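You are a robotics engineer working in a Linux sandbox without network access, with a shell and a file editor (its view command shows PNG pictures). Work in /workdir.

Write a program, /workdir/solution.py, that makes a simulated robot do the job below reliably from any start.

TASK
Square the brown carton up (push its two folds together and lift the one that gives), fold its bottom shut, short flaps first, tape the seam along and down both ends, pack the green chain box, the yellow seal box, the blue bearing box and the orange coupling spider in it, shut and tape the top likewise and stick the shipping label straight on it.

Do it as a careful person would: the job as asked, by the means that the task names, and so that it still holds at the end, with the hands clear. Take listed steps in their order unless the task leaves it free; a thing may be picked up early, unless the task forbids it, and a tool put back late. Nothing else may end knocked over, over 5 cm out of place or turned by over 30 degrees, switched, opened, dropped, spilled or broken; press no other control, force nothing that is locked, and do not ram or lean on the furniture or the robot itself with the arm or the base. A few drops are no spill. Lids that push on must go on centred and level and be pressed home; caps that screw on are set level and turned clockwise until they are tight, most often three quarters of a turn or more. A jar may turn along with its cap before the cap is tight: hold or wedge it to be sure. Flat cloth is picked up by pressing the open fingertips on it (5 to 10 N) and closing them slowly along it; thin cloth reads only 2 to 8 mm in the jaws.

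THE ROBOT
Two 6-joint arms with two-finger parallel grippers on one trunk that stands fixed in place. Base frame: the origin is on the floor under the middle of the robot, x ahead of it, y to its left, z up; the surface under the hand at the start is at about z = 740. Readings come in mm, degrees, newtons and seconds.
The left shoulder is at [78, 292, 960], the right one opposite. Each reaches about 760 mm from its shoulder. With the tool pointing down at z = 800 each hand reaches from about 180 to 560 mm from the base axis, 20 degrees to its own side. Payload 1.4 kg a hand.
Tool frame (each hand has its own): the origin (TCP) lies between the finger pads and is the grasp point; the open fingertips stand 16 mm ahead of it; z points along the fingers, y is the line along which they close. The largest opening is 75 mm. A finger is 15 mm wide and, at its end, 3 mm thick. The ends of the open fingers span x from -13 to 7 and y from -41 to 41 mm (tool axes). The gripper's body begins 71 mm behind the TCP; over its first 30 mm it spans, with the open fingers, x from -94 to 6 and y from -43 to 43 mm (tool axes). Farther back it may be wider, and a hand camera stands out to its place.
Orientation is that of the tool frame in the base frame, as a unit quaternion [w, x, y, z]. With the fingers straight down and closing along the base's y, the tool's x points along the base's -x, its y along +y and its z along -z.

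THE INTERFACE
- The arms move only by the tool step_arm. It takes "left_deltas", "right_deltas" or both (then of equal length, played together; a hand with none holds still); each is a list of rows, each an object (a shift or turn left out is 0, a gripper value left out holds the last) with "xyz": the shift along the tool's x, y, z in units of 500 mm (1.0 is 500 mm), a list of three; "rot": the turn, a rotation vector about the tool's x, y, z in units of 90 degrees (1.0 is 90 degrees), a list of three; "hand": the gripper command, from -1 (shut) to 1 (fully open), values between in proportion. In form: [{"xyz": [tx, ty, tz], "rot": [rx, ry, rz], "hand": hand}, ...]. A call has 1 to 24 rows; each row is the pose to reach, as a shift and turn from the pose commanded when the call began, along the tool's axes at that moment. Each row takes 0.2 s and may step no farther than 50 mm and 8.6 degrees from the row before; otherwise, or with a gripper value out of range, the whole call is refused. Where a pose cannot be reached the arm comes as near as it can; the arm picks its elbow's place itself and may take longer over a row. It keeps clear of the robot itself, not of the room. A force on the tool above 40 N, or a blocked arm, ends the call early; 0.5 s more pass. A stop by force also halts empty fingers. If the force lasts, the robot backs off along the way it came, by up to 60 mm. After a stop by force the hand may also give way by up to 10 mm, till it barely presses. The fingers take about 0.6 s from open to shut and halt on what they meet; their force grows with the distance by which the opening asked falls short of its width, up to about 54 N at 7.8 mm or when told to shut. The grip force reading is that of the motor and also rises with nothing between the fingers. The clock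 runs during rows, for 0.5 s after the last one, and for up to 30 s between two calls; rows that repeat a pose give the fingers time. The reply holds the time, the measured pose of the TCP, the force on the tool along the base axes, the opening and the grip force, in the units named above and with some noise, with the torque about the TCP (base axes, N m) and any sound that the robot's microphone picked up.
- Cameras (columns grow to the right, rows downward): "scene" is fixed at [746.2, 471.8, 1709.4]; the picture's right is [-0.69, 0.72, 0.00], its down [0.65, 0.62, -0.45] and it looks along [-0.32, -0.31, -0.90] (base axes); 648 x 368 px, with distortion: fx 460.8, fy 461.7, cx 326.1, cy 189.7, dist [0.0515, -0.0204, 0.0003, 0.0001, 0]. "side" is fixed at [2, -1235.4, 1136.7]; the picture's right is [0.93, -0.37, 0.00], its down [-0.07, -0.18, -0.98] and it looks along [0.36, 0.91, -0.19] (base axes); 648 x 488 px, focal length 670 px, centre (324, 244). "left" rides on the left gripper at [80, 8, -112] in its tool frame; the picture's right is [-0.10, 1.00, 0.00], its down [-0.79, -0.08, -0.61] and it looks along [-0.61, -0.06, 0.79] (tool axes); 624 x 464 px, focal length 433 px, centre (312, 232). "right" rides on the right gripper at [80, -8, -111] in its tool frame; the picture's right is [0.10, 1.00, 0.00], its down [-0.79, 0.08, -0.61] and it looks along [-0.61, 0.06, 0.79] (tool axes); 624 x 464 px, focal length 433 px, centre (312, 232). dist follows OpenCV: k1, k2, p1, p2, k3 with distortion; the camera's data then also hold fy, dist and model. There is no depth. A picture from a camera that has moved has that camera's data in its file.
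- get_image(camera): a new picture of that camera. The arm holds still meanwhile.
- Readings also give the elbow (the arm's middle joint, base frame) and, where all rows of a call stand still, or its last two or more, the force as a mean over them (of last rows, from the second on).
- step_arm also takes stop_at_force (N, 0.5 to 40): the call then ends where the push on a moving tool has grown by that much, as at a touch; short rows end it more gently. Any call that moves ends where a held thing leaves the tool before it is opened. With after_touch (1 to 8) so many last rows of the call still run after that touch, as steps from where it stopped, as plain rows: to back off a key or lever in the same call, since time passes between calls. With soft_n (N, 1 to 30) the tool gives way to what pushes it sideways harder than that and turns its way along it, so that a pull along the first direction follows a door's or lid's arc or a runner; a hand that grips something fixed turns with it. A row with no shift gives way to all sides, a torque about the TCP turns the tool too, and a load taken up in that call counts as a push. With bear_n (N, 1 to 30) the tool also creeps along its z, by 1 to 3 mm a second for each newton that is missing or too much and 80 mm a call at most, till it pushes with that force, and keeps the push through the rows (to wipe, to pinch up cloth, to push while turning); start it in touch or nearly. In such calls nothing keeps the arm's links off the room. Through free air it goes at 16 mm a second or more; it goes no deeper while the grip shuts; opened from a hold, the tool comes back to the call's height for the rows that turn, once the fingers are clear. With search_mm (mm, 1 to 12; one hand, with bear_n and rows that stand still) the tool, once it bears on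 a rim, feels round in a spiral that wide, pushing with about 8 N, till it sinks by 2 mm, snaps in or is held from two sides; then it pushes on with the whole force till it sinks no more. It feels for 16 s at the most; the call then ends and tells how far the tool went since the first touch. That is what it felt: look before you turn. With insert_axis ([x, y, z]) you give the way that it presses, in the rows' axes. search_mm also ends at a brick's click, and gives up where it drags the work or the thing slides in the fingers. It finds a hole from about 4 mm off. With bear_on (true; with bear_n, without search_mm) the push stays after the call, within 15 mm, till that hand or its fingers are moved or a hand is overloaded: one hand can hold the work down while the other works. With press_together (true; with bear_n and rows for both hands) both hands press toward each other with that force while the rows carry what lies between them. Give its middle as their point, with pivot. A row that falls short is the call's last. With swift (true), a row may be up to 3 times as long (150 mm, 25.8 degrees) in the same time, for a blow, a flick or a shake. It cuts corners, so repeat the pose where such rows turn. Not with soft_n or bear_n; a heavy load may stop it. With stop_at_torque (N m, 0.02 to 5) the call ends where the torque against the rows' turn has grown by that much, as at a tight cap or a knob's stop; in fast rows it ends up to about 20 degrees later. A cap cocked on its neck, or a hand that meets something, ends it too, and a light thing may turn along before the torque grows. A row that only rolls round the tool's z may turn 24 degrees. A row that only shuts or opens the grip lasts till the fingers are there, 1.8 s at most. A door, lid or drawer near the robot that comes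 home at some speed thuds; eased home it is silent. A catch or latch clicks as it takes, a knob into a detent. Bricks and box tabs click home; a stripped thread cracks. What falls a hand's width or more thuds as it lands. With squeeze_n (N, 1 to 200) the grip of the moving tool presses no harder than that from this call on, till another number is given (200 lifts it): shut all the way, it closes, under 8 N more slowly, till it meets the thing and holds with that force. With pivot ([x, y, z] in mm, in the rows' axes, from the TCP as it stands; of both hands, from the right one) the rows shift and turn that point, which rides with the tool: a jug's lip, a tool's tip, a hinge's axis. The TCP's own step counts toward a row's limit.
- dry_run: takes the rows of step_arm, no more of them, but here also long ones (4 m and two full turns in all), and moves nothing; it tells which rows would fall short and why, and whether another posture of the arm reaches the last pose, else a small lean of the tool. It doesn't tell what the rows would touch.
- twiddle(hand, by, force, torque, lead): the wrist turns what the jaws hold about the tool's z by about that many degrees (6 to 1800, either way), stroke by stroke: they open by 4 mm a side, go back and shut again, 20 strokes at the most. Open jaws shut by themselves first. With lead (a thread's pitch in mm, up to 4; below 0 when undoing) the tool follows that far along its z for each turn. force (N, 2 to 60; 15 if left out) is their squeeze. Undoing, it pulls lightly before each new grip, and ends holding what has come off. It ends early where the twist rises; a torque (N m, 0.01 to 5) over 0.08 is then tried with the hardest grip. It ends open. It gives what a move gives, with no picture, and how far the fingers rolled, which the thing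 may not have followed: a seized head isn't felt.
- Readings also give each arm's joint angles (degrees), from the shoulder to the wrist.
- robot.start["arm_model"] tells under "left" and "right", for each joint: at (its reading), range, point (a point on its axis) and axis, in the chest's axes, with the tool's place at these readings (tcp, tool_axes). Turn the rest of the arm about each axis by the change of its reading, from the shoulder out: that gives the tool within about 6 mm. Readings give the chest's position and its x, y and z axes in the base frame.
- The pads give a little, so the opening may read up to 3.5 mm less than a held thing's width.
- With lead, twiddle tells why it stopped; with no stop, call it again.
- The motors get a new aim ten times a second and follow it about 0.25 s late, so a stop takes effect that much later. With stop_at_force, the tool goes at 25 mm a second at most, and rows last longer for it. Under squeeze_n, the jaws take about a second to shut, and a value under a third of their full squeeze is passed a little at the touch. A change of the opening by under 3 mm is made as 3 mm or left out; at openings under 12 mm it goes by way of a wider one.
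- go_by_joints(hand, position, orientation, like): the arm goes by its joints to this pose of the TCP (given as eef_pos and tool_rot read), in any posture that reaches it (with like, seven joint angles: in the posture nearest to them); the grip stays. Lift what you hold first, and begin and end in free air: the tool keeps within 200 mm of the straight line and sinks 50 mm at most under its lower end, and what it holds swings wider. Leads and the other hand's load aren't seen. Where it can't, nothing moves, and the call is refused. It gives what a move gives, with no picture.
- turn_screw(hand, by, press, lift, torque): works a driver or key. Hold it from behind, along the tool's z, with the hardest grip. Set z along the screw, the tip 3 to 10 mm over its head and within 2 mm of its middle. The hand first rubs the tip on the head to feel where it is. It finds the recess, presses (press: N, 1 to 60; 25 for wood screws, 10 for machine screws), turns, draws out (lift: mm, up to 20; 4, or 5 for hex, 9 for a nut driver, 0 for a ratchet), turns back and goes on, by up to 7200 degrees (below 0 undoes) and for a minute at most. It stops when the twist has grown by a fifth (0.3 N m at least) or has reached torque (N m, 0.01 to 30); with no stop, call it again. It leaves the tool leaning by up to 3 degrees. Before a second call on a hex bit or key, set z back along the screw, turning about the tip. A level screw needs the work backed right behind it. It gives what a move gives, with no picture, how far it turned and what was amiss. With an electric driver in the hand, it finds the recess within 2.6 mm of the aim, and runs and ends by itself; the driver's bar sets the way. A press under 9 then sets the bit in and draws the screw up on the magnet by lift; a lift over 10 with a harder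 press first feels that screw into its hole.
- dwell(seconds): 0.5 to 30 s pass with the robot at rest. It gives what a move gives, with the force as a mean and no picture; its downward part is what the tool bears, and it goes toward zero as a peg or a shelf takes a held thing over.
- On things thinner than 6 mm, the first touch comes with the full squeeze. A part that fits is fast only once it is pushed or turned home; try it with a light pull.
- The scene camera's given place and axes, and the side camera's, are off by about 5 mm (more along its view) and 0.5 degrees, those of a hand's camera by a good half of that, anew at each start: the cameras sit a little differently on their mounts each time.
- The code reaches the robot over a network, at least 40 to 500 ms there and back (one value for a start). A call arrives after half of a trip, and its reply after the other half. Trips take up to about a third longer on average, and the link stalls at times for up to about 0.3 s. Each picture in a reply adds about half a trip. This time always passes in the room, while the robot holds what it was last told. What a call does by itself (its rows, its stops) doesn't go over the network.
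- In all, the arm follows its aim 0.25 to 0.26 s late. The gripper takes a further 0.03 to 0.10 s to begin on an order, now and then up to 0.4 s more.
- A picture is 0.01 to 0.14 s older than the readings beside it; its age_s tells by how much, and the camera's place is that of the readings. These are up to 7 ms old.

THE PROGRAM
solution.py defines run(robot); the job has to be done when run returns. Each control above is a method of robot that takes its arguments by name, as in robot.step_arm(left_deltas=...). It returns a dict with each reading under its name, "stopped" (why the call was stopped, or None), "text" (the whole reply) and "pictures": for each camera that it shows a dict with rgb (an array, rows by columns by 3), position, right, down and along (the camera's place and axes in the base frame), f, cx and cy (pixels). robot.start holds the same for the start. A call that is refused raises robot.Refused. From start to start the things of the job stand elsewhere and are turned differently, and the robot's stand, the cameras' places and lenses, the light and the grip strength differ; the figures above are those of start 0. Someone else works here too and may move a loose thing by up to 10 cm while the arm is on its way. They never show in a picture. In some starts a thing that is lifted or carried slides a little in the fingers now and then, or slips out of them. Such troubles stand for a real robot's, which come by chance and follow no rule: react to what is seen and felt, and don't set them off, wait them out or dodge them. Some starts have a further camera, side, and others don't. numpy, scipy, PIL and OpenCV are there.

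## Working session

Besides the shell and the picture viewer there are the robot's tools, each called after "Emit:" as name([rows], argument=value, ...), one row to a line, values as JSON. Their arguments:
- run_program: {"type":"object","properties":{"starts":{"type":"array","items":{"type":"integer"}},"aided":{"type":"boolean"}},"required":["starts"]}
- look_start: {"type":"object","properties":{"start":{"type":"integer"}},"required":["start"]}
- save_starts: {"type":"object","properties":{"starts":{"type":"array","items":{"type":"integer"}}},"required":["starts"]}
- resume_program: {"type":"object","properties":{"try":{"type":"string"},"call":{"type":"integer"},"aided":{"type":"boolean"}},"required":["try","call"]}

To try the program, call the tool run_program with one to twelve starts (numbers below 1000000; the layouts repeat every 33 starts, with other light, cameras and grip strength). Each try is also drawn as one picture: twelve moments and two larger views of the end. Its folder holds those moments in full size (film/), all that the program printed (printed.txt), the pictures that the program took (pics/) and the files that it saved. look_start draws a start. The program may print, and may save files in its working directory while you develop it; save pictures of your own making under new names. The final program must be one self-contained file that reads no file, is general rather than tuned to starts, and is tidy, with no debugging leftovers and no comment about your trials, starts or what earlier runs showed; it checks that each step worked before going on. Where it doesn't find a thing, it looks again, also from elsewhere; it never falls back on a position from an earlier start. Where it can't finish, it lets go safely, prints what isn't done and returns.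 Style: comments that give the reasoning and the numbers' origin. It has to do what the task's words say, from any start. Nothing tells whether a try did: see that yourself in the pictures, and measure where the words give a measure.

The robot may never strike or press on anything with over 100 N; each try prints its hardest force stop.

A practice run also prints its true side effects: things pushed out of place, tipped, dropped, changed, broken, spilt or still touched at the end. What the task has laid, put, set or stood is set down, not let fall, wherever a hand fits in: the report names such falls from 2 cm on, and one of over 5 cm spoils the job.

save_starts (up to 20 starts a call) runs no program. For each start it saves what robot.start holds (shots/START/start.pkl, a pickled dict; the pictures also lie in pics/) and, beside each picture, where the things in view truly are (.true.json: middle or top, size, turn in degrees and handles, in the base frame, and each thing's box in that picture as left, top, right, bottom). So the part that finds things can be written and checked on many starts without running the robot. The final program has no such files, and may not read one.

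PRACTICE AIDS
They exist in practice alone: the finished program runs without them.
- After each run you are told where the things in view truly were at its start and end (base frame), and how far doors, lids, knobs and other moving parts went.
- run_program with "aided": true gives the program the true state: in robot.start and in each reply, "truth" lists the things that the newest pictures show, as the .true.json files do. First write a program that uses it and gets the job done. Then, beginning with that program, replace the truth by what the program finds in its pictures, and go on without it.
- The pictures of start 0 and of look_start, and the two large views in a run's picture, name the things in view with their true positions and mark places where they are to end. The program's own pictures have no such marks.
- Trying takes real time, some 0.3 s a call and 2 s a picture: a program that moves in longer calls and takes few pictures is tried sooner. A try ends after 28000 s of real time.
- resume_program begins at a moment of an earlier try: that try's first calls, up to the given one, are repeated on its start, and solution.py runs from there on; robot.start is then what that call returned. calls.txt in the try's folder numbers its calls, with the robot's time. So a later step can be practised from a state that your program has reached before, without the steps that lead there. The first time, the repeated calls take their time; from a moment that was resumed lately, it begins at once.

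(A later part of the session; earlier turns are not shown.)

View /workdir/runs/094_start138/film.png

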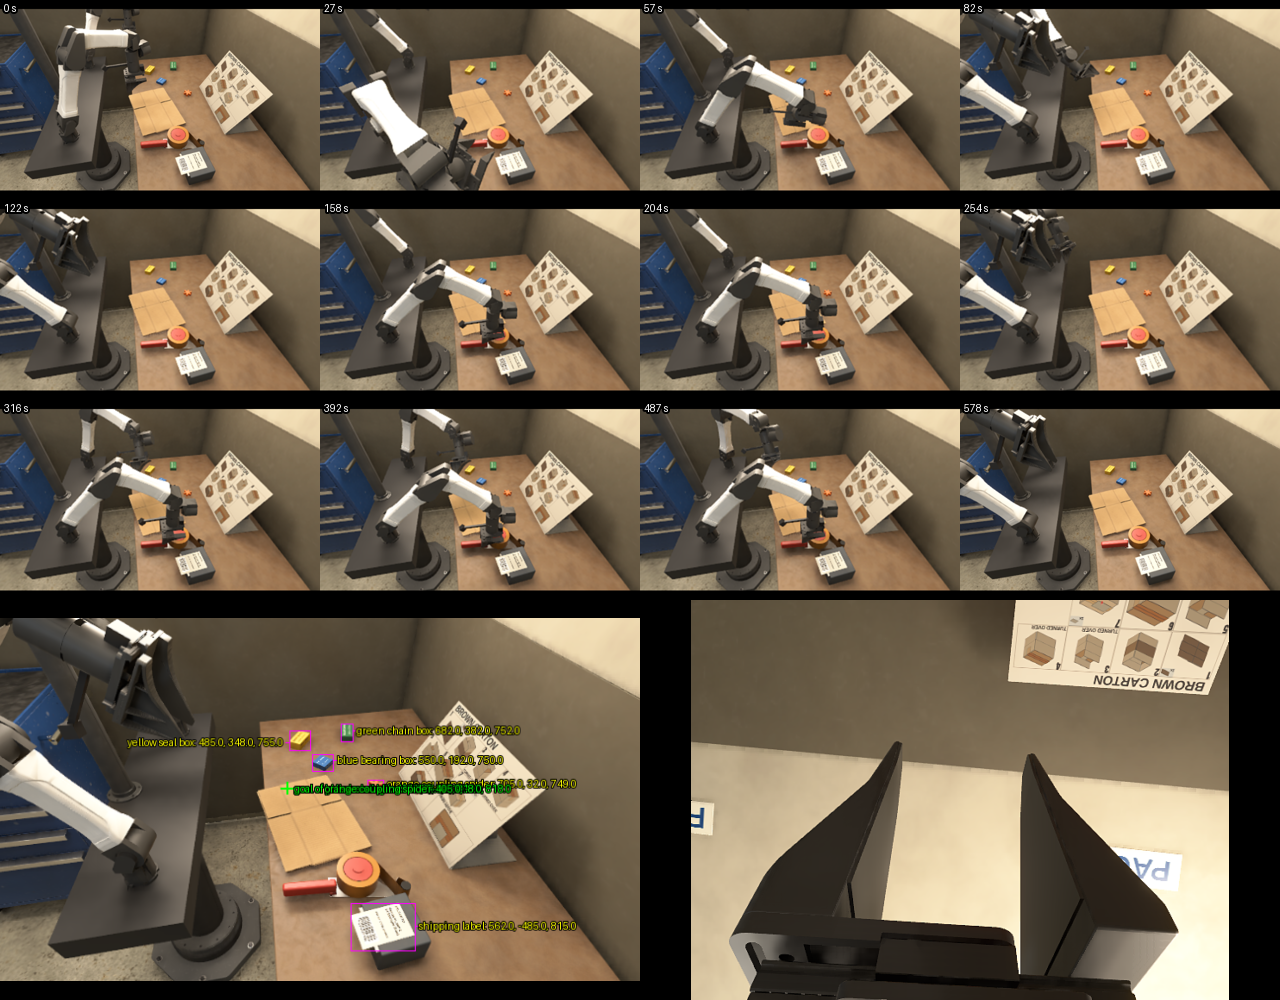

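```bash
cd /workdir; ls runs/094_start138 runs/094_start138/pics | head -80; cat src/f_survey.py src/g_handle.py
```

```text
runs/094_start138:
calls.txt
film
film.png
pics
printed.txt
solution.py

runs/094_start138/pics:
000_left.json
000_left.png
000_right.json
000_right.png
000_scene.json
000_scene.png
000_side.json
000_side.png
004_left.json
004_left.png
006_left.json
006_left.png
009_left.json
009_left.png
011_left.json
011_left.png
015_right.json
015_right.png
018_right.json
018_right.png
020_right.json
020_right.png
023_right.json
023_right.png
028_right.json
028_right.png
030_right.json
030_right.png
033_right.json
033_right.png
035_right.json
035_right.png
038_right.json
038_right.png
040_right.json
040_right.png
043_right.json
043_right.png
045_right.json
045_right.png
051_left.json
051_left.png
054_left.json
054_left.png
056_left.json
056_left.png
059_left.json
059_left.png
062_left.json
062_left.png
064_left.json
064_left.png
067_left.json
067_left.png
069_left.json
069_left.png
073_right.json
073_right.png
076_right.json
076_right.png
084_right.json
084_right.png
087_right.json
087_right.png
096_right.json
096_right.png
099_right.json
099_right.png
107_right.json
107_right.png
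109_right.json


# --------------------------------------------------------------------------------------------------------------- survey

BENCH = Plan((130, -720), (900, 720), 5.0)
# The two fingertips' outlines in the left hand's picture, in pixels from the middle of each tip.
TIP_OUTLINES = vec([(-42.7, 53), (-4.5, 0.2), (4.7, 1), (12.5, 26), (13.3, 69)],
                   [(-1.5, 70), (-6.3, 27.8), (-4.2, 1.3), (4.5, -0.2), (46, 47.8)])


def overview(rig, arm):
    """Four pictures that cover an arm's half of the bench."""
    rig.go(rig.other(arm), REST)
    shots = [look(rig, arm, patch(vec(x, y * arm.side, TABLE), (160, 190)), (400, 520), 45)
             for x, y in ((330, 450), (620, 450), (620, 120), (330, 120))]
    # The bench top is the commonest brown; the carton is yellower, hence a lower percentile there.
    tones = np.concatenate([shot.tones[shot.clear] for shot in shots])
    brown = tones[(np.abs(tones[:, 1:] - 0.62) < 0.32).all(1)]
    arm.bench_tone = vec(*(np.percentile(brown[:, k], share) for k, share in enumerate((50, 50, 40))))
    return shots


def measure_mount(arm, shots):
    """Where the camera sits on its hand, from where the open fingertips appear."""
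    p, R = arm.pose
    tips = p + vec((6, -39 * arm.side, 16), (6, 39 * arm.side, 16)) @ R.T

    def pixels(shift):
        return project(arm.camera(arm.q, np.r_[shift, 0, 0, 0]), tips)[0]

    found = []
    for expected, corners in zip(pixels([0, 0, 0]), TIP_OUTLINES * (arm.side, 1)):
        points = np.concatenate([np.linspace(a, b, 8)[1:-1] for a, b in zip(corners, corners[1:])])
        normals = np.repeat(unit(np.diff(corners, axis=0)) @ vec([0, 1], [-1, 0]), 6, 0)
        places = expected + np.stack(np.meshgrid(*[np.arange(-28, 28.1, 0.5)] * 2), -1).reshape(-1, 1, 2)
        contrast = sum(np.minimum(norm(shot.sample(shot.tones, places + points + normals)
                                       - shot.sample(shot.tones, places + points - normals)), 1).mean(1)
                       for shot in shots)
        found.append(places[contrast.argmax(), 0])
    arm.mount[:3] = least_squares(lambda shift: (pixels(shift) - found).ravel(), np.zeros(3)).x


def spot_flat_carton(shots):
    """Rough place and turn of the flat carton, up to a half turn. It lies where both hands can reach it."""
    card, near = BENCH.share(shots, TABLE + 8, COLOURS['card']), (np.abs(BENCH.xy) < (700, 350)).all(-1)
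    return Carton(next(BENCH.match([(card, rectangle(LONG + SHORT, 250))], np.arange(-135, 45, 3), 260, near))[1])


def calibrate(rig, carton):
    """Find both arms' errors from pictures of the flat carton, taken in postures as unlike as can be.
    Moves `carton` to its place and returns the pictures; None if they do not agree."""
    shots = []
    for arm in rig.arms[::-1]:
        rig.go(rig.other(arm), REST, 75)
        q, seen = viewpoints(rig, arm, patch(carton.middle, (180, 125), carton.pose[2]), (280, 460), 35, count=80000)
        if not len(q):
            return None
        q = q[seen.mean(1) >= min(0.6, np.percentile(seen.mean(1), 70))]
        chosen = [q[0]]
        while len(chosen) < 8:
            chosen.append(q[norm((q[:, None] - chosen) * (1, 1, 1, 1, 1, 0.6)).min(1).argmax()])
        for posture in sorted(chosen, key=lambda posture: posture[5]):
            if rig.route(arm, posture, 75) is not None:
                rig.go(arm, posture, 75)
                shots.append(snap(rig, arm))
        measure_mount(arm, [shot for shot in shots if shot.arm is arm])
    return shots if solve_errors(rig, shots, carton) else None


def solve_errors(rig, shots, carton):
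    """Fit the arms' errors and the carton's pose to the shots together. True if nearly all of them then agree."""
    # Spreads: the joints, the mount and the base may err about this much.
    errors = [unknown for arm in rig.arms for unknown in
              ((arm.offset, vec(0.7, 0.7, 0.7, 2.5, 2.5, 2.5)), (arm.mount, vec(0.5, 0.5, 0.5, 0.3, 0.3, 0.3)),
               (arm.seat, vec(6, 4, 4, 0.4, 0.7, 0)))]
    fit(shots, carton, errors + [(carton.pose, vec(15, 15, 3))], (45, 35, 25, 16, 10, 6, 4))
    # The slots between the flaps lie off the middle and tell the carton from its half-turned twin.
    shares = [[fit([shot], carton.moved(carton.pose + (0, 0, half)), [(shot.wobble, WOBBLE)], (4, 3), keep=False)
               for shot in shots] for half in (0, 180)]
    carton.pose[2] += 180 * np.mean(shares, 1).argmax()
    return np.percentile(np.max(shares, 0), 15) > 0.55


def bench_edges(shots):
    """The bench top's front, right and left edges: the sharpest steps between brown and not brown. Its sides are
    sought together, 1210 mm apart, as each is only partly in view."""
    brown = BENCH.share(shots, TABLE, COLOURS['brown'])
    xs, ys = BENCH.xy[:, 0, 0], BENCH.xy[0, :, 1]

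    def rise(profile):
        return np.convolve(np.pad(profile, (5, 4), 'edge'), np.repeat([1, -1], 5), 'valid')

    front = xs[np.argmax(rise(brown[:, np.abs(ys) < 450].mean(1)) * (xs < 450))]
    across, cells = rise(brown[(xs > front + 40) & (xs < front + 400)].mean(0)), int(1210 / BENCH.cell)
    right = ys[np.argmax(across[:-cells] - across[cells:])]
    return front, right, right + 1210


def card_boxes(shots):
    """The instruction card, an A3 sheet that leans back by 26 degrees on a stand, from the white strip at its foot."""
    foot = BENCH.share(shots, TABLE + 2, COLOURS['white']) - BENCH.share(shots, TABLE + 2, COLOURS['brown'])
    far_half = BENCH.xy[..., 0] > 500
    _, (x, y, yaw) = next(BENCH.match([(foot, rectangle(30, 420, 15))], np.arange(-18, 19, 2), 240, far_half))
    axes, leaning = turn(Z * yaw), turn(Z * yaw) @ turn(Y * 26)
    return [Box(vec(x, y, TABLE) + leaning @ vec(15, 0, 150), (20, 215, 152), leaning),
            Box(vec(x, y, TABLE) + axes @ vec(115, 0, 60), (85, 215, 60), axes)]


def side_wall(edge):
    """The room's wall, which stands some 145 mm beyond the bench's left edge."""
    return Box((400, edge + 235, 1000), (900, 100, 900))


class Bench:
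    """The bench top's edges, and the spot at which the carton is worked on."""

    def __init__(self, front, right, left):
        self.front, self.right, self.left = front, right, left
        # Nearer than 430 the leaning tape gun would meet the robot; the standing carton needs 120 of bench.
        self.spot = vec(max(430, front + 120), 20, TABLE)

    def bears(self, points, margin):
        x, y = points[..., 0], points[..., 1]
        return (x > self.front + margin) & (x < self.front + 560) & (y > self.right + margin) & (y < self.left - margin)


def vacant(rig, plan, thing):
    """The cells of a plan where a thing may be: on the bench, and not in the card or in another thing."""
    points = np.dstack([plan.xy, np.full(plan.xy.shape[:2], TABLE + 5)])
    return rig.bench.bears(points, 10) & np.all([box.distance(points) > 5 for box in rig.boxes([thing])], 0)


def survey(rig):
    """Calibrate the arms and find everything. Till then, the hands keep high, and off where card and wall may be."""
    stand, shots = rig.fixtures, []
    rig.fixtures = stand + [Box((500, 0, 770), (400, 700, 60)), Box((850, 50, 900), (240, 320, 170)), side_wall(500)]
    for _ in range(3):
        for arm in rig.arms:
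            arm.offset, arm.seat, arm.mount = np.zeros((3, 6))
        shots += overview(rig, rig.left) + overview(rig, rig.right)
        carton = spot_flat_carton(shots)
        more = calibrate(rig, carton)
        if more:
            break
    else:
        raise Trouble('the flat carton was not found')
    rig.bench = Bench(*bench_edges(shots + more))
    rig.fixtures = stand + card_boxes(shots + more) + [side_wall(rig.bench.left)]
    rig.things.append(carton)
    rig.carton, rig.gun, rig.feeder, *_ = things = [carton, *map(Thing, ('tape gun', 'label feeder', *GOODS))]
    # The large things come first, as the tape roll is as orange as the spider.
    for thing in things[1:]:
        if not thing.locate(shots + more, BENCH, vacant(rig, BENCH, thing)):
            seek(rig, rig.left, thing)
        rig.things.append(thing)
    rig.go(rig.left, REST)


def sight(rig, thing, shot):
    """Find a thing in one picture, within 150 mm of where it was."""
    plan = Plan(thing.pose[:2] - 300, thing.pose[:2] + 300, 3.0)
    return thing.locate([shot], plan, (norm(plan.xy - thing.pose[:2]) < 150) & vacant(rig, plan, thing))


def seek(rig, arm, thing):
    """Look for a thing all over the bench, with more and more pictures."""
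    shots = []
    for hand in (arm, rig.other(arm)) * 2:
        shots += overview(rig, hand)
        if thing.locate(shots, BENCH, vacant(rig, BENCH, thing)):
            return
    raise Trouble(f'the {thing.name} was not found')


def find(rig, arm, thing):
    """Look for a thing where it was, from farther and from elsewhere each time, and then all over the bench."""
    shots = []
    for distance in ((240, 340), (300, 400), (400, 520)):
        try:
            shots.append(look(rig, arm, thing.points(), distance, 45 if shots else 60, unlike=shots))
        except Trouble:
            continue
        if sight(rig, thing, shots[-1]):
            return
    seek(rig, arm, thing)


# -------------------------------------------------------------------------------------------------- moving loose things

class Grasp:
    """The tool's pose in the axes of the thing that it holds."""

    def __init__(self, p, R):
        self.p, self.R = p, R

    def aim(self, origin, axes, opening=None):
        return Aim(origin + axes @ self.p, axes @ self.R, opening)


def good_grasps(thing, leans=range(-45, 26, 5), rolls=(0, -10, 10), ahead=0):
    """Grasps across a good, with the fingertips 12 mm under its top and `ahead` of its middle."""
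    def grasp(towards, R):
        return Grasp(Z * (GOODS[thing.name][3] - 12) + heading(towards) * ahead - R @ FINGERTIP + R @ X * 2, R)

    return [grasp(towards, tool(towards, lean, roll)) for roll in rolls for lean in leans
            for towards in range(0, 360, thing.kind.period)]


def carrying_grasps():
    """Grasps of the gun's handle, as near to its weight as the roll allows, with the camera toward either end."""
    return [Grasp(vec(-88 + min(lean, 0) * 0.8, HANDLE_Y, HANDLE_HEIGHT - 2), tool(towards, lean * cos(towards)))
            for lean in (15, 25, 35, 45, 0, -15, -30) for towards in (180, 0)]


# With the camera toward the roller, the wrist can follow the whole stroke of the tape.
TAPING_GRASP = Grasp(vec(-85, HANDLE_Y, HANDLE_HEIGHT - 2), tool(0, 15))


def gape(thing):
    return min(75, thing.kind.width + 26)


def ease(rig, arm, thing, poses, grasp):
    """For many poses of a thing: the room (degrees of joint travel or mm, at most 14) that the hand has to take
    it there with this grasp."""
    axes = turn(Z * poses[:, 2:])
    p = np.column_stack([poses[:, :2], np.full(len(poses), TABLE)]) + axes @ grasp.p
    q, spare = arm.ik(np.stack([p, p + 60 * Z]), np.stack([axes @ grasp.R] * 2))
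    room = np.minimum(spare.min(0), 14)
    fair = room > 0
    if fair.any():
        gap = rig.clearance(arm, q[:, fair], gape(thing), [thing], REST, low=True).min(0)
        room[fair] = np.minimum(room[fair], gap + 6)
    return room


def usable(rig, arm, thing, grasps):
    """Those grasps that can be made where the thing lies, the easiest and most upright first."""
    rooms = [ease(rig, arm, thing, thing.pose[None], grasp)[0] for grasp in grasps]
    ranks = [room - 4 * grasp.R[2, 2] - 25 * abs(grasp.R[2, 1]) for room, grasp in zip(rooms, grasps)]
    return [grasps[k] for k in np.argsort(ranks)[::-1] if rooms[k] > 1]


def free_poses(rig, thing, keep_off, side):
    """Poses on one side of the bench in which a thing lies safely, clear of the others and of these boxes."""
    bench = rig.bench
    poses = np.stack(np.meshgrid(np.arange(bench.front + 40, 740, 15), side * np.arange(60, 700, 15),
                                 np.arange(-180, 180, 10 if thing.kind.period == 360 else 15)), -1).reshape(-1, 3)
    poses = poses[bench.bears(poses, 65)]
    outline = np.concatenate([patch(vec(x, y, 10), (length / 2, width / 2), 0, 6)
                              for x, y, length, width, _ in thing.kind.bulk])
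    for box, gap in [(box, 14) for box in rig.boxes([thing])] + [(box, 0) for box in keep_off] + [(PLATE, 80)]:
        origins = np.insert(poses[:, :2], 2, TABLE, 1)
        near = box.distance(origins + 10 * Z) < norm(outline).max() + gap
        points = outline @ np.swapaxes(turn(Z * poses[near, 2:]), 1, 2) + origins[near, None]
        near[near] = box.distance(points).min(1) < gap
        poses = poses[~near]
    return poses


def plan_move(rig, arm, thing, grasps, keep_off, later):
    """A grasp, and a free pose at which the thing can be set down with it and be taken with one of `later`."""
    poses = free_poses(rig, thing, keep_off, arm.side)
    poses = poses[np.argsort(norm(poses[:, :2] - thing.pose[:2]))]
    best = (4, None, None)
    for batch in np.array_split(poses, len(poses) // 600 + 1) if len(poses) else ():
        again = np.max([ease(rig, arm, thing, batch, grasp) for grasp in later], 0)
        batch, again = batch[again > 4], again[again > 4]
        for grasp in grasps[:8] if len(batch) else ():
            room = np.minimum(again, ease(rig, arm, thing, batch, grasp))
            if room.max() > best[0] + 1:
                best = room.max(), grasp, batch[room.argmax()]
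        if best[0] > 11:
            break
    return best[1:]


def hover(rig, arm, points, R):
    """A picture of points from nearly the posture in which the hand will work there: the arm errs as it will then."""
    for distance in vec(1, 0.85) * (170 + 0.7 * norm(np.ptp(points, axis=0))):
        # Seen 24 degrees off the fingers' line, they are in the upper half of the picture.
        aim = Aim(points.mean(0) - R @ (vec(80, 0, -112) + distance * vec(-sin(24), 0, cos(24))), R, 75)
        spare, gap = rig.room({arm: [aim]})
        if spare > 4 and gap > 15:
            rig.go(arm, aim)
            return snap(rig, arm)
    return look(rig, arm, points, (240, 360), 60)


def has_its_colour(thing, shot):
    """False if the shot shows another colour at the thing's place: it may have been moved while the hand came."""
    (x, y, *_, top), colour = thing.kind.parts[0], glossy(thing.kind.marks[0][0])
    pixels = project(shot.camera, patch(thing.point(x + 25 * (x < 0), y, top), (14, 5), thing.pose[2]))[0]
    pixels = pixels[lookup(shot.clear, pixels)]
    return len(pixels) < 8 or colour(*shot.sample(shot.hues, pixels[None])[0].T).mean() > 0.25


def line_up(thing, shot, across):
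    """Refine a thing's pose in a picture from just above the grasp, most of all `across`, where the fingers close.
    False if it is not there."""
    before, shifts = thing.pose.copy(), np.arange(-20, 21)[:, None] * unit(across * (1, 1, 0))
    thing.pose += shifts[contrast([shot], thing, shifts, 4.0)[0].argmax()]
    # Too little of the gun is in such a picture to tell its distance.
    ranging = RANGING * (thing.name in GOODS)
    if fit([shot], thing, [(thing.pose, vec(3, 3, 2)), (shot.wobble, ranging)], (10, 6, 4, 3), 3.0) < 0.4:
        thing.pose[:], shot.wobble[:] = before, 0
    return has_its_colour(thing, shot)


def pick(rig, arm, thing, grasp):
    """Take a thing and lift it. False if it is not where it was, or was missed."""
    before = thing.pose.copy()
    if not sight(rig, thing, hover(rig, arm, thing.points(), thing.axes @ grasp.R)):
        find(rig, arm, thing)
        return False
    thing.pose[2] = before[2] + wrap(thing.pose[2] - before[2], thing.kind.period)
    if norm(thing.pose - before) > 25 or ease(rig, arm, thing, thing.pose[None], grasp)[0] < 0:
        return False
    rig.go(arm, grasp.aim(thing.point(z=70), thing.axes, 75))
    if not line_up(thing, snap(rig, arm), arm.pose[1][:, 1]) or ease(rig, arm, thing, thing.pose[None], grasp)[0] < -8:
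        return False
    above, near, at = (grasp.aim(thing.point(z=z), thing.axes, gape(thing)) for z in (60, 26, 0))
    rig.move({arm: above}, 15, hold=1)
    rig.move({arm: near}, 15)
    rig.settle({arm: near}, 2.0, 2)
    if rig.move({arm: at}, 8) and norm(arm.pose[0] - at.p) < 8:
        rig.grip(arm, 0, squeeze_n=thing.kind.squeeze)
        if abs(arm.opening - thing.kind.width) < 7:
            balls = np.concatenate([patch(box.middle, box.half - box.half[2] / 2, thing.pose[2], 3)
                                    for box in thing.boxes()])
            radii = np.repeat([box.half[2] * 1.2 for box in thing.boxes()], 9)
            arm.held, arm.grasp, arm.load = thing, grasp, np.column_stack([(balls - at.p) @ at.R, radii])
            thing.home = thing.pose.copy() if thing.home is None else thing.home
            rig.shift({arm: 60 * Z}, 15)
            return True
    rig.grip(arm, gape(thing), squeeze_n=200)
    rig.shift({arm: 60 * Z}, 15)
    return False


def put(rig, arm, pose):
    """Set the held thing down at a pose on the bench and lift the hand off it."""
    thing, grasp, origin, axes = arm.held, arm.grasp, vec(*pose[:2], TABLE), turn(Z * pose[2])
    rig.go(arm, grasp.aim(origin + 60 * Z, axes))
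    near = grasp.aim(origin + 14 * Z, axes)
    if not rig.move({arm: near}, 10) and norm(arm.tip - near.tip) > 12:
        raise Trouble(f'something is in the way of the {thing.name}')
    thing.pose[:] = pose
    rig.settle({arm: near}, 2.5, 2)
    rig.move({arm: grasp.aim(origin - 2 * Z, axes)}, 5, hold=1)
    rig.release(arm)
    rig.grip(arm, gape(thing), squeeze_n=200)
    rig.shift({arm: 65 * Z}, 12)


def draw_near(rig, arm, thing, grasps):
    """Drag a thing that no grasp reaches to where one does, with the shut fingertips pressed on its top."""
    find(rig, arm, thing)
    top = thing.point(z=max(part[-1] for part in thing.kind.parts))
    drags = vec(*(heading(angle) * length for length in (40, 70, 110) for angle in range(0, 360, 20)))
    gaps = np.min([box.distance(thing.points() - Z * 10 + drags[:, None, None] * vec(0, 0.3, 0.6, 1)[:, None, None])
                   for box in rig.boxes([thing])], (0, 3))
    drags = drags[(gaps.min(1) >= np.minimum(gaps[:, 0] - 1, 8)) & rig.bench.bears(top + drags, 60)]
    rooms = np.max([ease(rig, arm, thing, thing.pose + drags, grasp) for grasp in grasps], 0)
    home = bearing(arm.base - top)
    tools = [tool(home + off, -lean, roll) for off, lean, roll in (
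        (0, 15, 0), (0, 30, 0), (0, 40, 0), (0, 48, 0), (70, 20, 55), (-70, 20, -55), (70, 20, 65), (-70, 20, -65))]
    for drag in drags[np.argsort(-rooms, kind='stable')[:12]]:
        for R in tools:
            # The soft wrist trails by some 10 mm while it drags.
            end = top + drag + unit(drag) * 10
            way = [at_tip(top + Z * 30, R, 0), at_tip(top, R, 0, -8 * Z), at_tip(end, R, 0, -8 * Z),
                   at_tip(top + drag, R, 0), at_tip(top + drag + Z * 50, R, 0)]
            if min(rig.room({arm: way}, [thing])) > 3:
                thing.home = thing.pose.copy() if thing.home is None else thing.home
                rig.go(arm, way[0])
                rig.settle({arm: way[0]}, 2.5, 2)
                rig.move({arm: way[1:]}, 10)
                thing.pose += drag
                return find(rig, arm, thing)
    raise Trouble(f'the {thing.name} is out of reach')


def set_aside(rig, arm, thing, grasps, keep_off, *wishes):
    """Move a thing to a free place from which it can be taken again; each wish is a list of grasps for that."""
    for _ in range(6):
        try:
            fit_ones = usable(rig, arm, thing, grasps)
            if not fit_ones:
                draw_near(rig, arm, thing, grasps[:60])
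                continue
            grasp, pose = next((plan for plan in (plan_move(rig, arm, thing, fit_ones, keep_off, later)
                                                  for later in wishes) if plan[0]), (None, None))
            if grasp is None:
                break
            if pick(rig, arm, thing, grasp):
                return put(rig, arm, pose)
        except Slipped as trouble:
            print(f'Trying again: {trouble}.')
            recover(rig, arm, thing)
    raise Trouble(f'the {thing.name} could not be moved aside')


def recover(rig, arm, thing):
    """Find a thing that has just left the fingers. They stay shut till they are clear of it."""
    rig.shift({arm: 60 * Z})
    find(rig, arm, thing)


def in_the_way(thing, boxes):
    return min(box.distance(thing.points() - 5 * Z).min() for box in boxes) < 0
```

```bash
cd /workdir; ls runs/094_start138/pics | grep png | tr '\n' ' '; sed -n 70,112p runs/094_start138/calls.txt | cut -c1-150; python3 - <<'EOF'
import cv2,numpy as np
d='/workdir/runs/094_start138/pics/'
ims=[cv2.imread(d+f'{n}_right.png') for n in ('073','076','084','087')]
cv2.imwrite('/tmp/m.png',np.vstack([np.hstack(ims[:2]),np.hstack(ims[2:])]))
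EOF
```

```text
000_left.png 000_right.png 000_scene.png 000_side.png 004_left.png 006_left.png 009_left.png 011_left.png 015_right.png 018_right.png 020_right.png 023_right.png 028_right.png 030_right.png 033_right.png 035_right.png 038_right.png 040_right.png 043_right.png 045_right.png 051_left.png 054_left.png 056_left.png 059_left.png 062_left.png 064_left.png 067_left.png 069_left.png 073_right.png 076_right.png 084_right.png 087_right.png 096_right.png 099_right.png 107_right.png 109_right.png 117_right.png 120_right.png 128_right.png 130_right.png 147_left.png 149_left.png 151_left.png 154_left.png 157_right.png 159_right.png 162_right.png 164_right.png 167_left.png 169_right.png 171_right.png 174_right.png 181_right.png 184_right.png 192_right.png 195_right.png 202_right.png 204_right.png 213_right.png 215_right.png 223_right.png 225_right.png 243_left.png 245_left.png 247_left.png 249_left.png 253_right.png 256_right.png 258_right.png 260_right.png 262_left.png 264_right.png 267_right.png 269_right.png 276_right.png 278_right.png 287_right.png 289_right.png 297_right.png 299_right.png 306_right.png 308_right.png 316_right.png 318_right.png 70 152.6 s step_arm
71 153.8 s step_arm
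72 155.3 s step_arm
73 156.9 s step_arm
74 158.5 s step_arm
75 163.1 s step_arm
76 163.3 s get_image
77 168.6 s step_arm
78 168.8 s get_image
79 170.2 s step_arm
80 171.6 s step_arm
81 173.2 s step_arm
82 174.7 s step_arm
83 176.3 s step_arm
84 180.9 s step_arm
85 181.1 s get_image
86 186.3 s step_arm
87 186.6 s get_image
88 188.0 s step_arm
89 189.3 s step_arm
90 190.9 s step_arm
91 192.4 s step_arm
92 194.1 s step_arm
93 198.6 s step_arm
94 198.8 s get_image
95 204.0 s step_arm
96 204.2 s get_image
97 205.6 s step_arm
98 206.9 s step_arm
99 208.5 s step_arm
100 210.1 s step_arm
101 211.6 s step_arm
102 216.1 s step_arm
103 216.4 s get_image
104 221.6 s step_arm
105 221.8 s get_image
106 223.2 s step_arm
107 224.6 s step_arm
108 225.7 s step_arm
109 226.9 s step_arm
110 228.5 s step_arm
111 230.0 s step_arm
112 231.6 s step_arm
```

View /tmp/m.png

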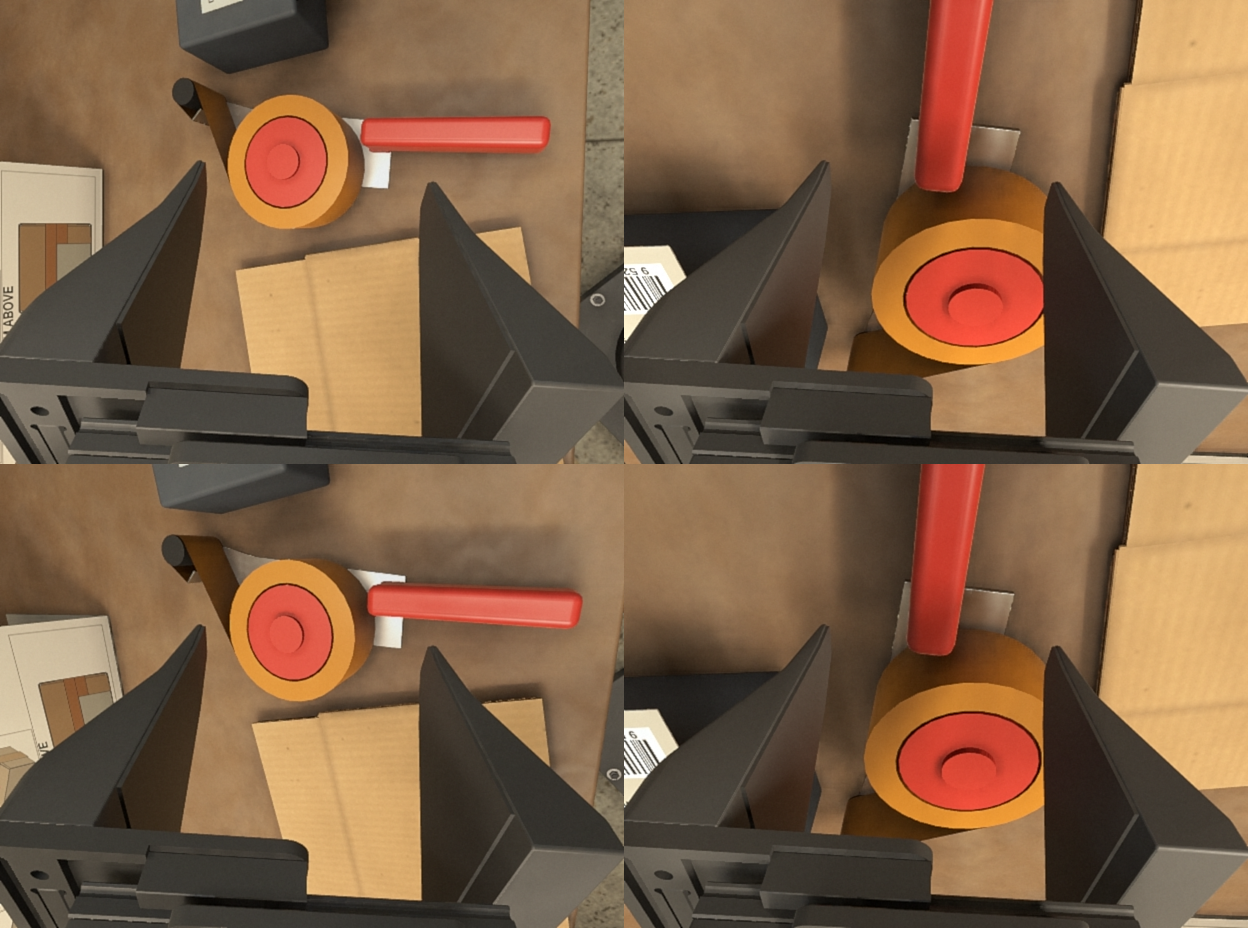

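```bash
cd /workdir; cat src/b_arm.py src/c_rig.py
```

```text
# ----------------------------------------------------------------------------------------------------------------- arms

# Link lengths and joint ranges as robot.start["arm_model"] gives them (its third joint is fixed).
UPPER_ARM, FOREARM, FOREARM_BEND = 264.0, math.hypot(245, 60), math.degrees(math.atan2(60, 245))
RANGE = vec([-148, 173], [-88, 118], [2, 175], [-88, 88], [2, 178], [-118, 118])
JOINTS = [0, 1, 3, 4, 5, 6]
# N m per radian that each joint gives way, from the lag of the readings under known loads.
STIFFNESS = vec(270, 220, 220, 12.3, 12.3, 11)
FINGERTIP = vec(1, 0, 16)


def hand_balls(opening):
    """Balls (x, y, z, radius; tool frame) that cover the fingers, the gripper's body and its camera."""
    w = opening / 2
    fingers = [(x, side * (w + y), z, r) for side in (-1, 1)
               for x, y, z, r in ((0, 2, 8, 8), (-8, 5, -14, 16), (-22, 8, -42, 26), (-62, 8, -54, 24))]
    return vec(*fingers, (-22, 0, -88, 40), (-66, 0, -88, 40), (-44, 0, -135, 33),
               (20, 0, -124, 13), (48, 0, -120, 13), (82, 0, -114, 24))


# Among an arm's balls (12 of the links, then those of the hand, then the load's): the hand without its fingertips.
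HAND_BODY = np.r_[14:16, 18:26]


class Arm:
    """One arm's kinematics and state. Postures and poses are the true ones, not the readings: the arm's joints
    are off by `offset`, its base is shifted and tilted by `seat`, and its camera by `mount`."""

    def __init__(self, name):
        self.name = name
        self.side = 1 if name == 'left' else -1
        self.base = vec(60, 300 * self.side, 960)
        self.offset, self.seat, self.mount, self.trim = np.zeros((4, 6))
        self.held, self.grasp, self.load = None, None, np.zeros((0, 4))
        self.reading = self.aim = self.force = None
        self.opening, self.adrift = 75.0, False
        self.bench_tone = vec(4.8, 0.55, 0.58)

    @property
    def q(self):
        return self.reading + self.offset

    @property
    def pose(self):
        return self.fk(self.q)

    @property
    def tip(self):
        p, R = self.pose
        return p + R @ FINGERTIP

    def fk(self, q):
        """The true TCP and tool axes for one posture or many."""
        p, R = self.chain(q)
        tilt = turn(self.seat[3:])
        return self.base + self.seat[:3] + (p - self.base) @ tilt.T, tilt @ R

    def chain(self, q, links=False):
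        """TCP and tool axes as the robot reckons them; with links, also balls that cover the arm."""
        q = np.moveaxis(np.asarray(q, float), -1, 0)[..., None]
        azimuth, yaw, roll = -self.side * q[0], -self.side * (90 - q[4]), -self.side * q[5]
        out, across = cos(azimuth) * X + sin(azimuth) * Y, cos(azimuth) * Y - sin(azimuth) * X

        def lean(angle):
            return sin(angle) * out + cos(angle) * Z

        shoulder = self.base + 20 * out
        elbow = shoulder + UPPER_ARM * lean(q[1])
        pitch_joint = elbow + FOREARM * lean(q[1] + q[2] - FOREARM_BEND)
        ahead, under = lean(q[1] + q[2] + q[3]), lean(q[1] + q[2] + q[3] + 90)
        wrist = pitch_joint + 74 * ahead
        z = cos(yaw) * ahead + sin(yaw) * across
        x = cos(roll) * under + sin(roll) * np.cross(z, under)
        p, R = wrist + 166.3 * z + 44 * x, np.stack([x, np.cross(z, x), z], -1)
        if not links:
            return p, R
        knee = elbow + 60 * lean(q[1] + q[2] - 90)
        balls = [shoulder + (elbow - shoulder) * t for t in (0, .25, .5, .75, 1)]
        balls += [knee + (pitch_joint - knee) * t for t in (0, .25, .5, .75, 1)] + [wrist, wrist - 58 * under]
        return p, R, np.stack(balls, -2)

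    def ik(self, p, R):
        """Posture for a pose, and how many degrees it has to spare (below 0: out of reach)."""
        tilt = turn(self.seat[3:])
        x, y, z = np.moveaxis(tilt.T @ R, -1, 0)
        w = (p - self.base - self.seat[:3]) @ tilt - 166.3 * z - 44 * x
        azimuth = np.arctan2(w[..., 1], w[..., 0])
        c, s = np.cos(azimuth), np.sin(azimuth)
        yaw = np.arcsin(np.clip(z[..., 1] * c - z[..., 0] * s, -1, 1))
        dip = np.arctan2(-z[..., 2], z[..., 0] * c + z[..., 1] * s)
        under = -np.stack([c * np.sin(dip), s * np.sin(dip), np.cos(dip)], -1)
        roll = np.arctan2(-(under * y).sum(-1), (under * x).sum(-1))
        a, b = norm(w[..., :2]) - 20 - 74 * np.cos(dip), w[..., 2] + 74 * np.sin(dip)
        span = np.hypot(a, b)
        bend = np.arccos(np.clip((span ** 2 - UPPER_ARM ** 2 - FOREARM ** 2) / (2 * UPPER_ARM * FOREARM), -1, 1))
        lift = np.arctan2(a, b) - np.arctan2(FOREARM * np.sin(bend), UPPER_ARM + FOREARM * np.cos(bend))
        elbow = bend + math.radians(FOREARM_BEND)
        q = np.degrees(np.stack([-self.side * azimuth, lift, elbow, dip - lift - elbow + np.pi / 2,
                                 np.pi / 2 + self.side * yaw, -self.side * roll], -1))
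        spare = np.minimum(q - RANGE[:, 0], RANGE[:, 1] - q).min(-1)
        return q, np.minimum(spare, UPPER_ARM + FOREARM - span)

    def give(self, q, point, force):
        """How far the joints give way when the hand pushes with this force at this point."""
        p, R = self.fk(q + np.vstack([np.zeros(6), np.eye(6) * 0.01]))
        moved = p + R @ (R[0].T @ (point - p[0]))
        lever = (moved[1:] - moved[0]) / math.radians(0.01) / 1000
        return np.degrees(lever @ force / STIFFNESS)

    def balls(self, q, opening=None):
        """Centres and radii of balls that cover the arm, the hand and what it holds."""
        p, R = self.fk(q)
        links = self.chain(q, links=True)[2]
        hand = np.vstack([hand_balls(self.opening if opening is None else opening), self.load])
        centres = p[..., None, :] + hand[:, :3] @ np.swapaxes(R, -1, -2)
        return np.concatenate([links, centres], -2), np.r_[[42] * 5, [38] * 5, 35, 35, hand[:, 3]]

    @property
    def screen(self):
        """The balls that may hide things from the other hand's camera; what it holds is there to be seen."""
        centres, radii = self.balls(self.q)
        return centres[:26], radii[:26]

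    def camera(self, q, mount=None):
        """Place and axes (right, down, along) of the hand's camera."""
        mount = self.mount if mount is None else mount
        p, R = self.fk(q)
        axes = frame(vec(-.607, -.061 * self.side, .792), x=vec(-.1 * self.side, .995, 0))
        # The mount's turn is taken about the fingertips, so that it leaves their place in the picture alone.
        twist = turn(mount[3:])
        place = FINGERTIP + twist @ (vec(80, 8 * self.side, -111.5) + mount[:3] - FINGERTIP)
        return p + R @ place, R @ twist @ axes


# --------------------------------------------------------------------------------------------------------------- motion

REST = vec(-10, -30, 75, 80, 90, 0)     # a posture high up and out of the other arm's way
# Detours keep off the joints' ends, and off the stretched elbow, where straight steps of the tool go astray.
FREE_RANGE = RANGE + vec((8, -8), (8, -8), (28, -10), (8, -8), (8, -8), (8, -8))
# The robot's own stand, as the side camera shows it.
PLATE, MAST = Box((0, 0, 790), (143, 480, 80)), Box((-60, 0, 1200), (55, 55, 400))


class Aim:
    """Where a hand is to be, its opening, and the forces that it is to exert there as (point, force)."""

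    def __init__(self, p, R, opening=None, pushes=()):
        self.p, self.R, self.opening, self.pushes = p, R, opening, list(pushes)
        self.tip = p + R @ FINGERTIP


def at_tip(tip, R, opening=None, force=None):
    return Aim(tip - R @ FINGERTIP, R, opening, [] if force is None else [(tip, force)])


def tool(towards, lean=0.0, roll=0.0):
    """Tool axes with the fingers down and the camera on the side `towards`. A lean swings the fingertips to that
    side, and a roll swings them to its left."""
    return turn(Z * towards) @ turn(Y * -lean) @ vec(X, -Y, -Z) @ turn(X * roll)


class Rig:
    """Both arms: their readings, straight moves, and planned moves that keep clear of things."""

    def __init__(self, robot):
        self.robot = robot
        self.left, self.right = self.arms = Arm('left'), Arm('right')
        self.fixtures = [PLATE, MAST]
        self.bench = self.carton = self.gun = self.feeder = None
        self.things, self.heard, self.doubts = [], [], []
        self.random = np.random.default_rng(0)
        self.read(robot.start)
        for arm in self.arms:
            arm.aim = arm.read_pose

    def other(self, arm):
        return self.right if arm is self.left else self.left

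    def read(self, reply):
        """Take both arms' readings and the sounds from a reply."""
        for arm in self.arms:
            arm.reading = vec(*reply[arm.name + '_joint angles'])[JOINTS]
            w, x, y, z = reply[arm.name + '_tool_rot']
            arm.read_pose = vec(*reply[arm.name + '_eef_pos']), Rotation.from_quat([x, y, z, w]).as_matrix()
            arm.force = vec(*reply[arm.name + '_force'])
            arm.opening = reply[arm.name + '_grip_width']
        if reply.get('heard'):
            self.heard.append(str(reply['heard']))
        return reply

    def hears(self, sound):
        return sum(heard.count(sound) for heard in self.heard)

    def anchor(self, arm):
        """Rows count from the commanded pose. A stop sets that to a measured one, which is then known only to
        within the arm's sag; a move by joints to where the hand is makes it exact again."""
        p, R = arm.read_pose
        x, y, z, w = Rotation.from_matrix(R).as_quat()
        try:
            self.read(self.robot.go_by_joints(hand=arm.name, position=p.tolist(), orientation=[w, x, y, z],
                                              like=np.insert(arm.reading, 2, 0).tolist()))
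            arm.aim, arm.adrift = (p, R), False
        except self.robot.Refused:
            pass

    def command(self, arm, aim):
        """The pose to ask for, so that the soft arm truly gets to the aim and pushes as told."""
        q, spare = arm.ik(aim.p, aim.R)
        if spare < -12:
            raise Trouble(f'the {arm.name} hand cannot reach {np.round(aim.p)}')
        give = sum((arm.give(q, point, force) for point, force in aim.pushes), np.zeros(6))
        return arm.chain(np.clip(q + give + arm.trim - arm.offset, RANGE[:, 0] + 1, RANGE[:, 1] - 1)) + (aim.opening,)

    def move(self, aims, step=25.0, hold=0, **options):
        """Straight moves through each hand's aims, in step with each other. True if nothing stopped them."""
        aims = {arm: way if isinstance(way, list) else [way] for arm, way in aims.items()}
        return self.play({arm: [self.command(arm, aim) for aim in way] for arm, way in aims.items()},
                         step, hold, **options)

    def play(self, poses, step=25.0, hold=0, **options):
        """Cut commanded poses into rows of `step` mm at most (8 degrees per 40 mm) and send them."""
        rows, last = {arm: [] for arm in poses}, {arm: arm.aim for arm in poses}
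        for stage in zip(*poses.values()):
            legs = {arm: (*last[arm], p - last[arm][0], rotvec(last[arm][1].T @ R), opening)
                    for arm, (p, R, opening) in zip(poses, stage)}
            count = max(1, *(math.ceil(max(norm(leg[2]) / step, norm(leg[3]) / min(8, step / 2)))
                             for leg in legs.values()))
            for arm, (p, R, shift, spin, opening) in legs.items():
                rows[arm] += [(p + shift * k / count, R @ turn(spin * k / count), opening)
                              for k in range(1, count + 1)]
                last[arm] = rows[arm][-1][:2]
        for way in rows.values():
            way += way[-1:] * hold
        for first in range(0, len(next(iter(rows.values()))), 24):
            deltas = {}
            for arm, way in rows.items():
                p0, R0 = arm.aim
                deltas[arm.name + '_deltas'] = [
                    {'xyz': ((p - p0) @ R0 / 500).tolist(), 'rot': (rotvec(R0.T @ R) / 90).tolist(),
                     **({} if opening is None else {'hand': float(np.clip(opening / 37.5 - 1, -1, 1))})}
                    for p, R, opening in way[first:first + 24]]
                arm.aim = way[first:first + 24][-1][:2]
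            idle = {arm: arm.read_pose for arm in self.arms if arm not in rows}
            reply = self.read(self.robot.step_arm(**deltas, **options))
            short = any('out of reach' in key for key in reply)
            # A stop makes both hands' measured poses the commanded ones; a row that falls short ends the call.
            for arm in self.arms if reply['stopped'] else rows if short else ():
                arm.aim, arm.adrift = idle.get(arm, arm.read_pose), True
            for arm in self.arms:
                reported = f'({arm.name} hand): the held thing left' in (reply['stopped'] or '')
                if arm.held and (reported or arm.opening < arm.held.kind.width - 12):
                    arm.held.pose[:2] = arm.balls(arm.q)[0][-len(arm.load):, :2].mean(0)
                    raise Slipped(f'the {self.release(arm).name} slipped out of the fingers')
            if reply['stopped'] or short:
                return False
        return True

    def settle(self, aims, within=1.2, tries=4):
        """Trim out what gravity and the joints' friction leave between free hands and their aims."""
        for _ in range(tries):
            off = [arm for arm, aim in aims.items() if norm(aim.tip - arm.tip) > within and arm.force[2] < 12]
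            if not off:
                break
            for arm in off:
                arm.trim = np.clip(arm.trim + 0.9 * (arm.ik(aims[arm].p, aims[arm].R)[0] - arm.q), -4, 4)
            self.move({arm: aims[arm] for arm in off}, hold=1)

    def correct(self, arm, error):
        """Trim a hand's later moves by this shift."""
        p, R = arm.pose
        arm.trim = arm.trim + arm.ik(p + error, R)[0] - arm.ik(p, R)[0]

    def release(self, arm):
        thing, arm.held, arm.load = arm.held, None, np.zeros((0, 4))
        return thing

    def grip(self, arm, opening, **options):
        return self.play({arm: [(*arm.aim, opening)]}, hold=3, **options)

    def shift(self, shifts, step=25.0, **options):
        """Move hands by so much from where they are commanded."""
        return self.play({arm: [(arm.aim[0] + d, arm.aim[1], None)] for arm, d in shifts.items()}, step, **options)

    def relax(self, *arms):
        """Take the push out of hands that press on something, leaving them where they are."""
        self.play({arm: [(*arm.read_pose, None)] for arm in arms}, step=15)

    def wait(self, seconds):
        self.read(self.robot.dwell(seconds=seconds))

    def boxes(self, ignore=()):
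        ignore = [*ignore, self.left.held, self.right.held]
        return self.fixtures + [box for thing in self.things if thing not in ignore for box in thing.boxes()]

    def room(self, ways, ignore=()):
        """Over all the hands' aims: the least joint travel to spare, and the least gap to what is not to be touched."""
        postures = {arm: arm.ik(vec(*(aim.p for aim in way)), vec(*(aim.R for aim in way)))
                    for arm, way in ways.items()}
        spare = min(spare.min() for _, spare in postures.values())
        if spare < -12:
            return spare, spare
        return spare, min(self.clearance(arm, postures[arm][0], max(aim.opening or 0 for aim in way), ignore,
                                         postures.get(self.other(arm), [REST])[0], low=True).min()
                          for arm, way in ways.items())

    def clearance(self, arm, q, opening=None, ignore=(), partner=None, low=False):
        """Least gap between the arm in postures q and the table, the things, the fixtures and the other arm.
        With `low`, the fingers and their load are meant to be at the table."""
        centres, radii = arm.balls(q, opening)
        gap = (centres[..., 2] - TABLE - radii)[..., HAND_BODY if low else slice(None)].min(-1)
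        for box in self.boxes(ignore):
            gap = np.minimum(gap, (box.distance(centres[..., 2:, :]) - radii[2:]).min(-1))
        other = self.other(arm)
        theirs, their_radii = other.balls(other.q if partner is None else partner)
        squared = ((centres ** 2).sum(-1)[..., None] + (theirs ** 2).sum(-1)[..., None, :]
                   - 2 * centres @ np.swapaxes(theirs, -1, -2))
        # The robot itself keeps its hands 20 mm from its plate and its links 50 from the other arm.
        gap = np.minimum(gap, (PLATE.distance(centres[..., HAND_BODY, :]) - radii[HAND_BODY] - 20).min(-1))
        wider = np.maximum(*np.ix_(*(50 * (np.arange(len(sizes)) < 10) for sizes in (radii, their_radii))))
        gap = np.minimum(gap, (np.sqrt(np.maximum(squared, 0)) - radii[:, None] - their_radii - wider).min((-1, -2)))
        own = norm(centres[..., 12:, None, :] - centres[..., None, :4, :]) - radii[12:, None] - radii[:4]
        return np.minimum(gap, own.min((-1, -2)))

    def route(self, arm, goal, opening, margin=25.0):
        """Corners of a way through joint space; the margin shrinks toward ends that have less."""
        start = arm.q
        ends = self.clearance(arm, np.array([start, goal]), opening)
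        t = np.linspace(0, 1, 14)[:, None]

        def free(corners):
            q = corners[:, :-1, None] + t * np.diff(corners, axis=1)[:, :, None]
            q = q.reshape(len(corners), -1, 6)
            p = arm.fk(q)[0]
            need = np.minimum(margin, np.minimum(ends[0] - 3 + 0.15 * norm(p - p[:, :1]),
                                                 ends[1] - 3 + 0.15 * norm(p - p[:, -1:])))
            return (self.clearance(arm, q, opening) >= need).all(1)

        def best_near(way, spread):
            corners = np.repeat(way, 150 // len(way), 0)
            noise = self.random.normal(0, spread, (150, 1, 6)) + self.random.normal(0, spread / 2, corners[:, 2:].shape)
            corners[:, 1:-1] = np.clip(corners[:, 1:-1] + noise, *FREE_RANGE.T)
            good = corners[free(corners)]
            # What is carried is kept low, where a slip does it no harm.
            cost = np.abs(np.diff(good, axis=1)).max(-1).sum(-1) + bool(arm.held) * arm.fk(good)[0][..., 2].max(-1)
            return good[cost.argmin()] if len(good) else None

        if free(np.linspace(start, goal, 3)[None])[0]:
            return [goal]
        for spread, count in ((10, 1), (8, 2), (20, 1), (15, 2), (30, 1), (25, 2), (40, 2), (25, 3), (40, 3)):
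            straight = np.linspace(start, goal, count + 2)
            way = best_near(straight[None], spread)
            if way is not None:
                for _ in range(2 * bool(arm.held)):
                    shorter = best_near(np.linspace(way, straight, 6), 3)
                    way = way if shorter is None else shorter
                return list(way[1:])
        return None

    def go(self, arm, goal, opening=None):
        """Bring a hand through free air to an aim or a posture."""
        if arm.tip[2] < TABLE + 25:
            self.shift({arm: 50 * Z}, 12)
        arm.trim, step = np.zeros(6), 30 if len(arm.load) else 42
        if isinstance(goal, Aim):
            opening, final = goal.opening, self.command(arm, goal)
            goal = arm.ik(goal.p, goal.R)[0]
        else:
            final = arm.chain(goal - arm.offset) + (opening,)
        for _ in range(3):
            if arm.adrift:
                self.anchor(arm)
            corners = self.route(arm, goal, max(arm.opening, opening or 0))
            if corners is None:
                raise Trouble(f'no free way for the {arm.name} arm')
            poses, q = [], arm.q
            for corner in corners:
                p, R = arm.fk(np.linspace(q, corner, 20))
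                length = max(norm(np.diff(p, axis=0)).sum() / step,
                             norm(rotvec(np.swapaxes(R[:-1], 1, 2) @ R[1:])).sum() * 6 / step)
                for posture in np.linspace(q, corner, math.ceil(length * 1.1) + 1)[1:]:
                    poses.append(arm.chain(posture - arm.offset) + (opening,))
                q = corner
            if self.play({arm: poses[:-1] + [final]}, step=48, hold=1):
                return
        raise Trouble(f'the {arm.name} arm was stopped on its way')
```

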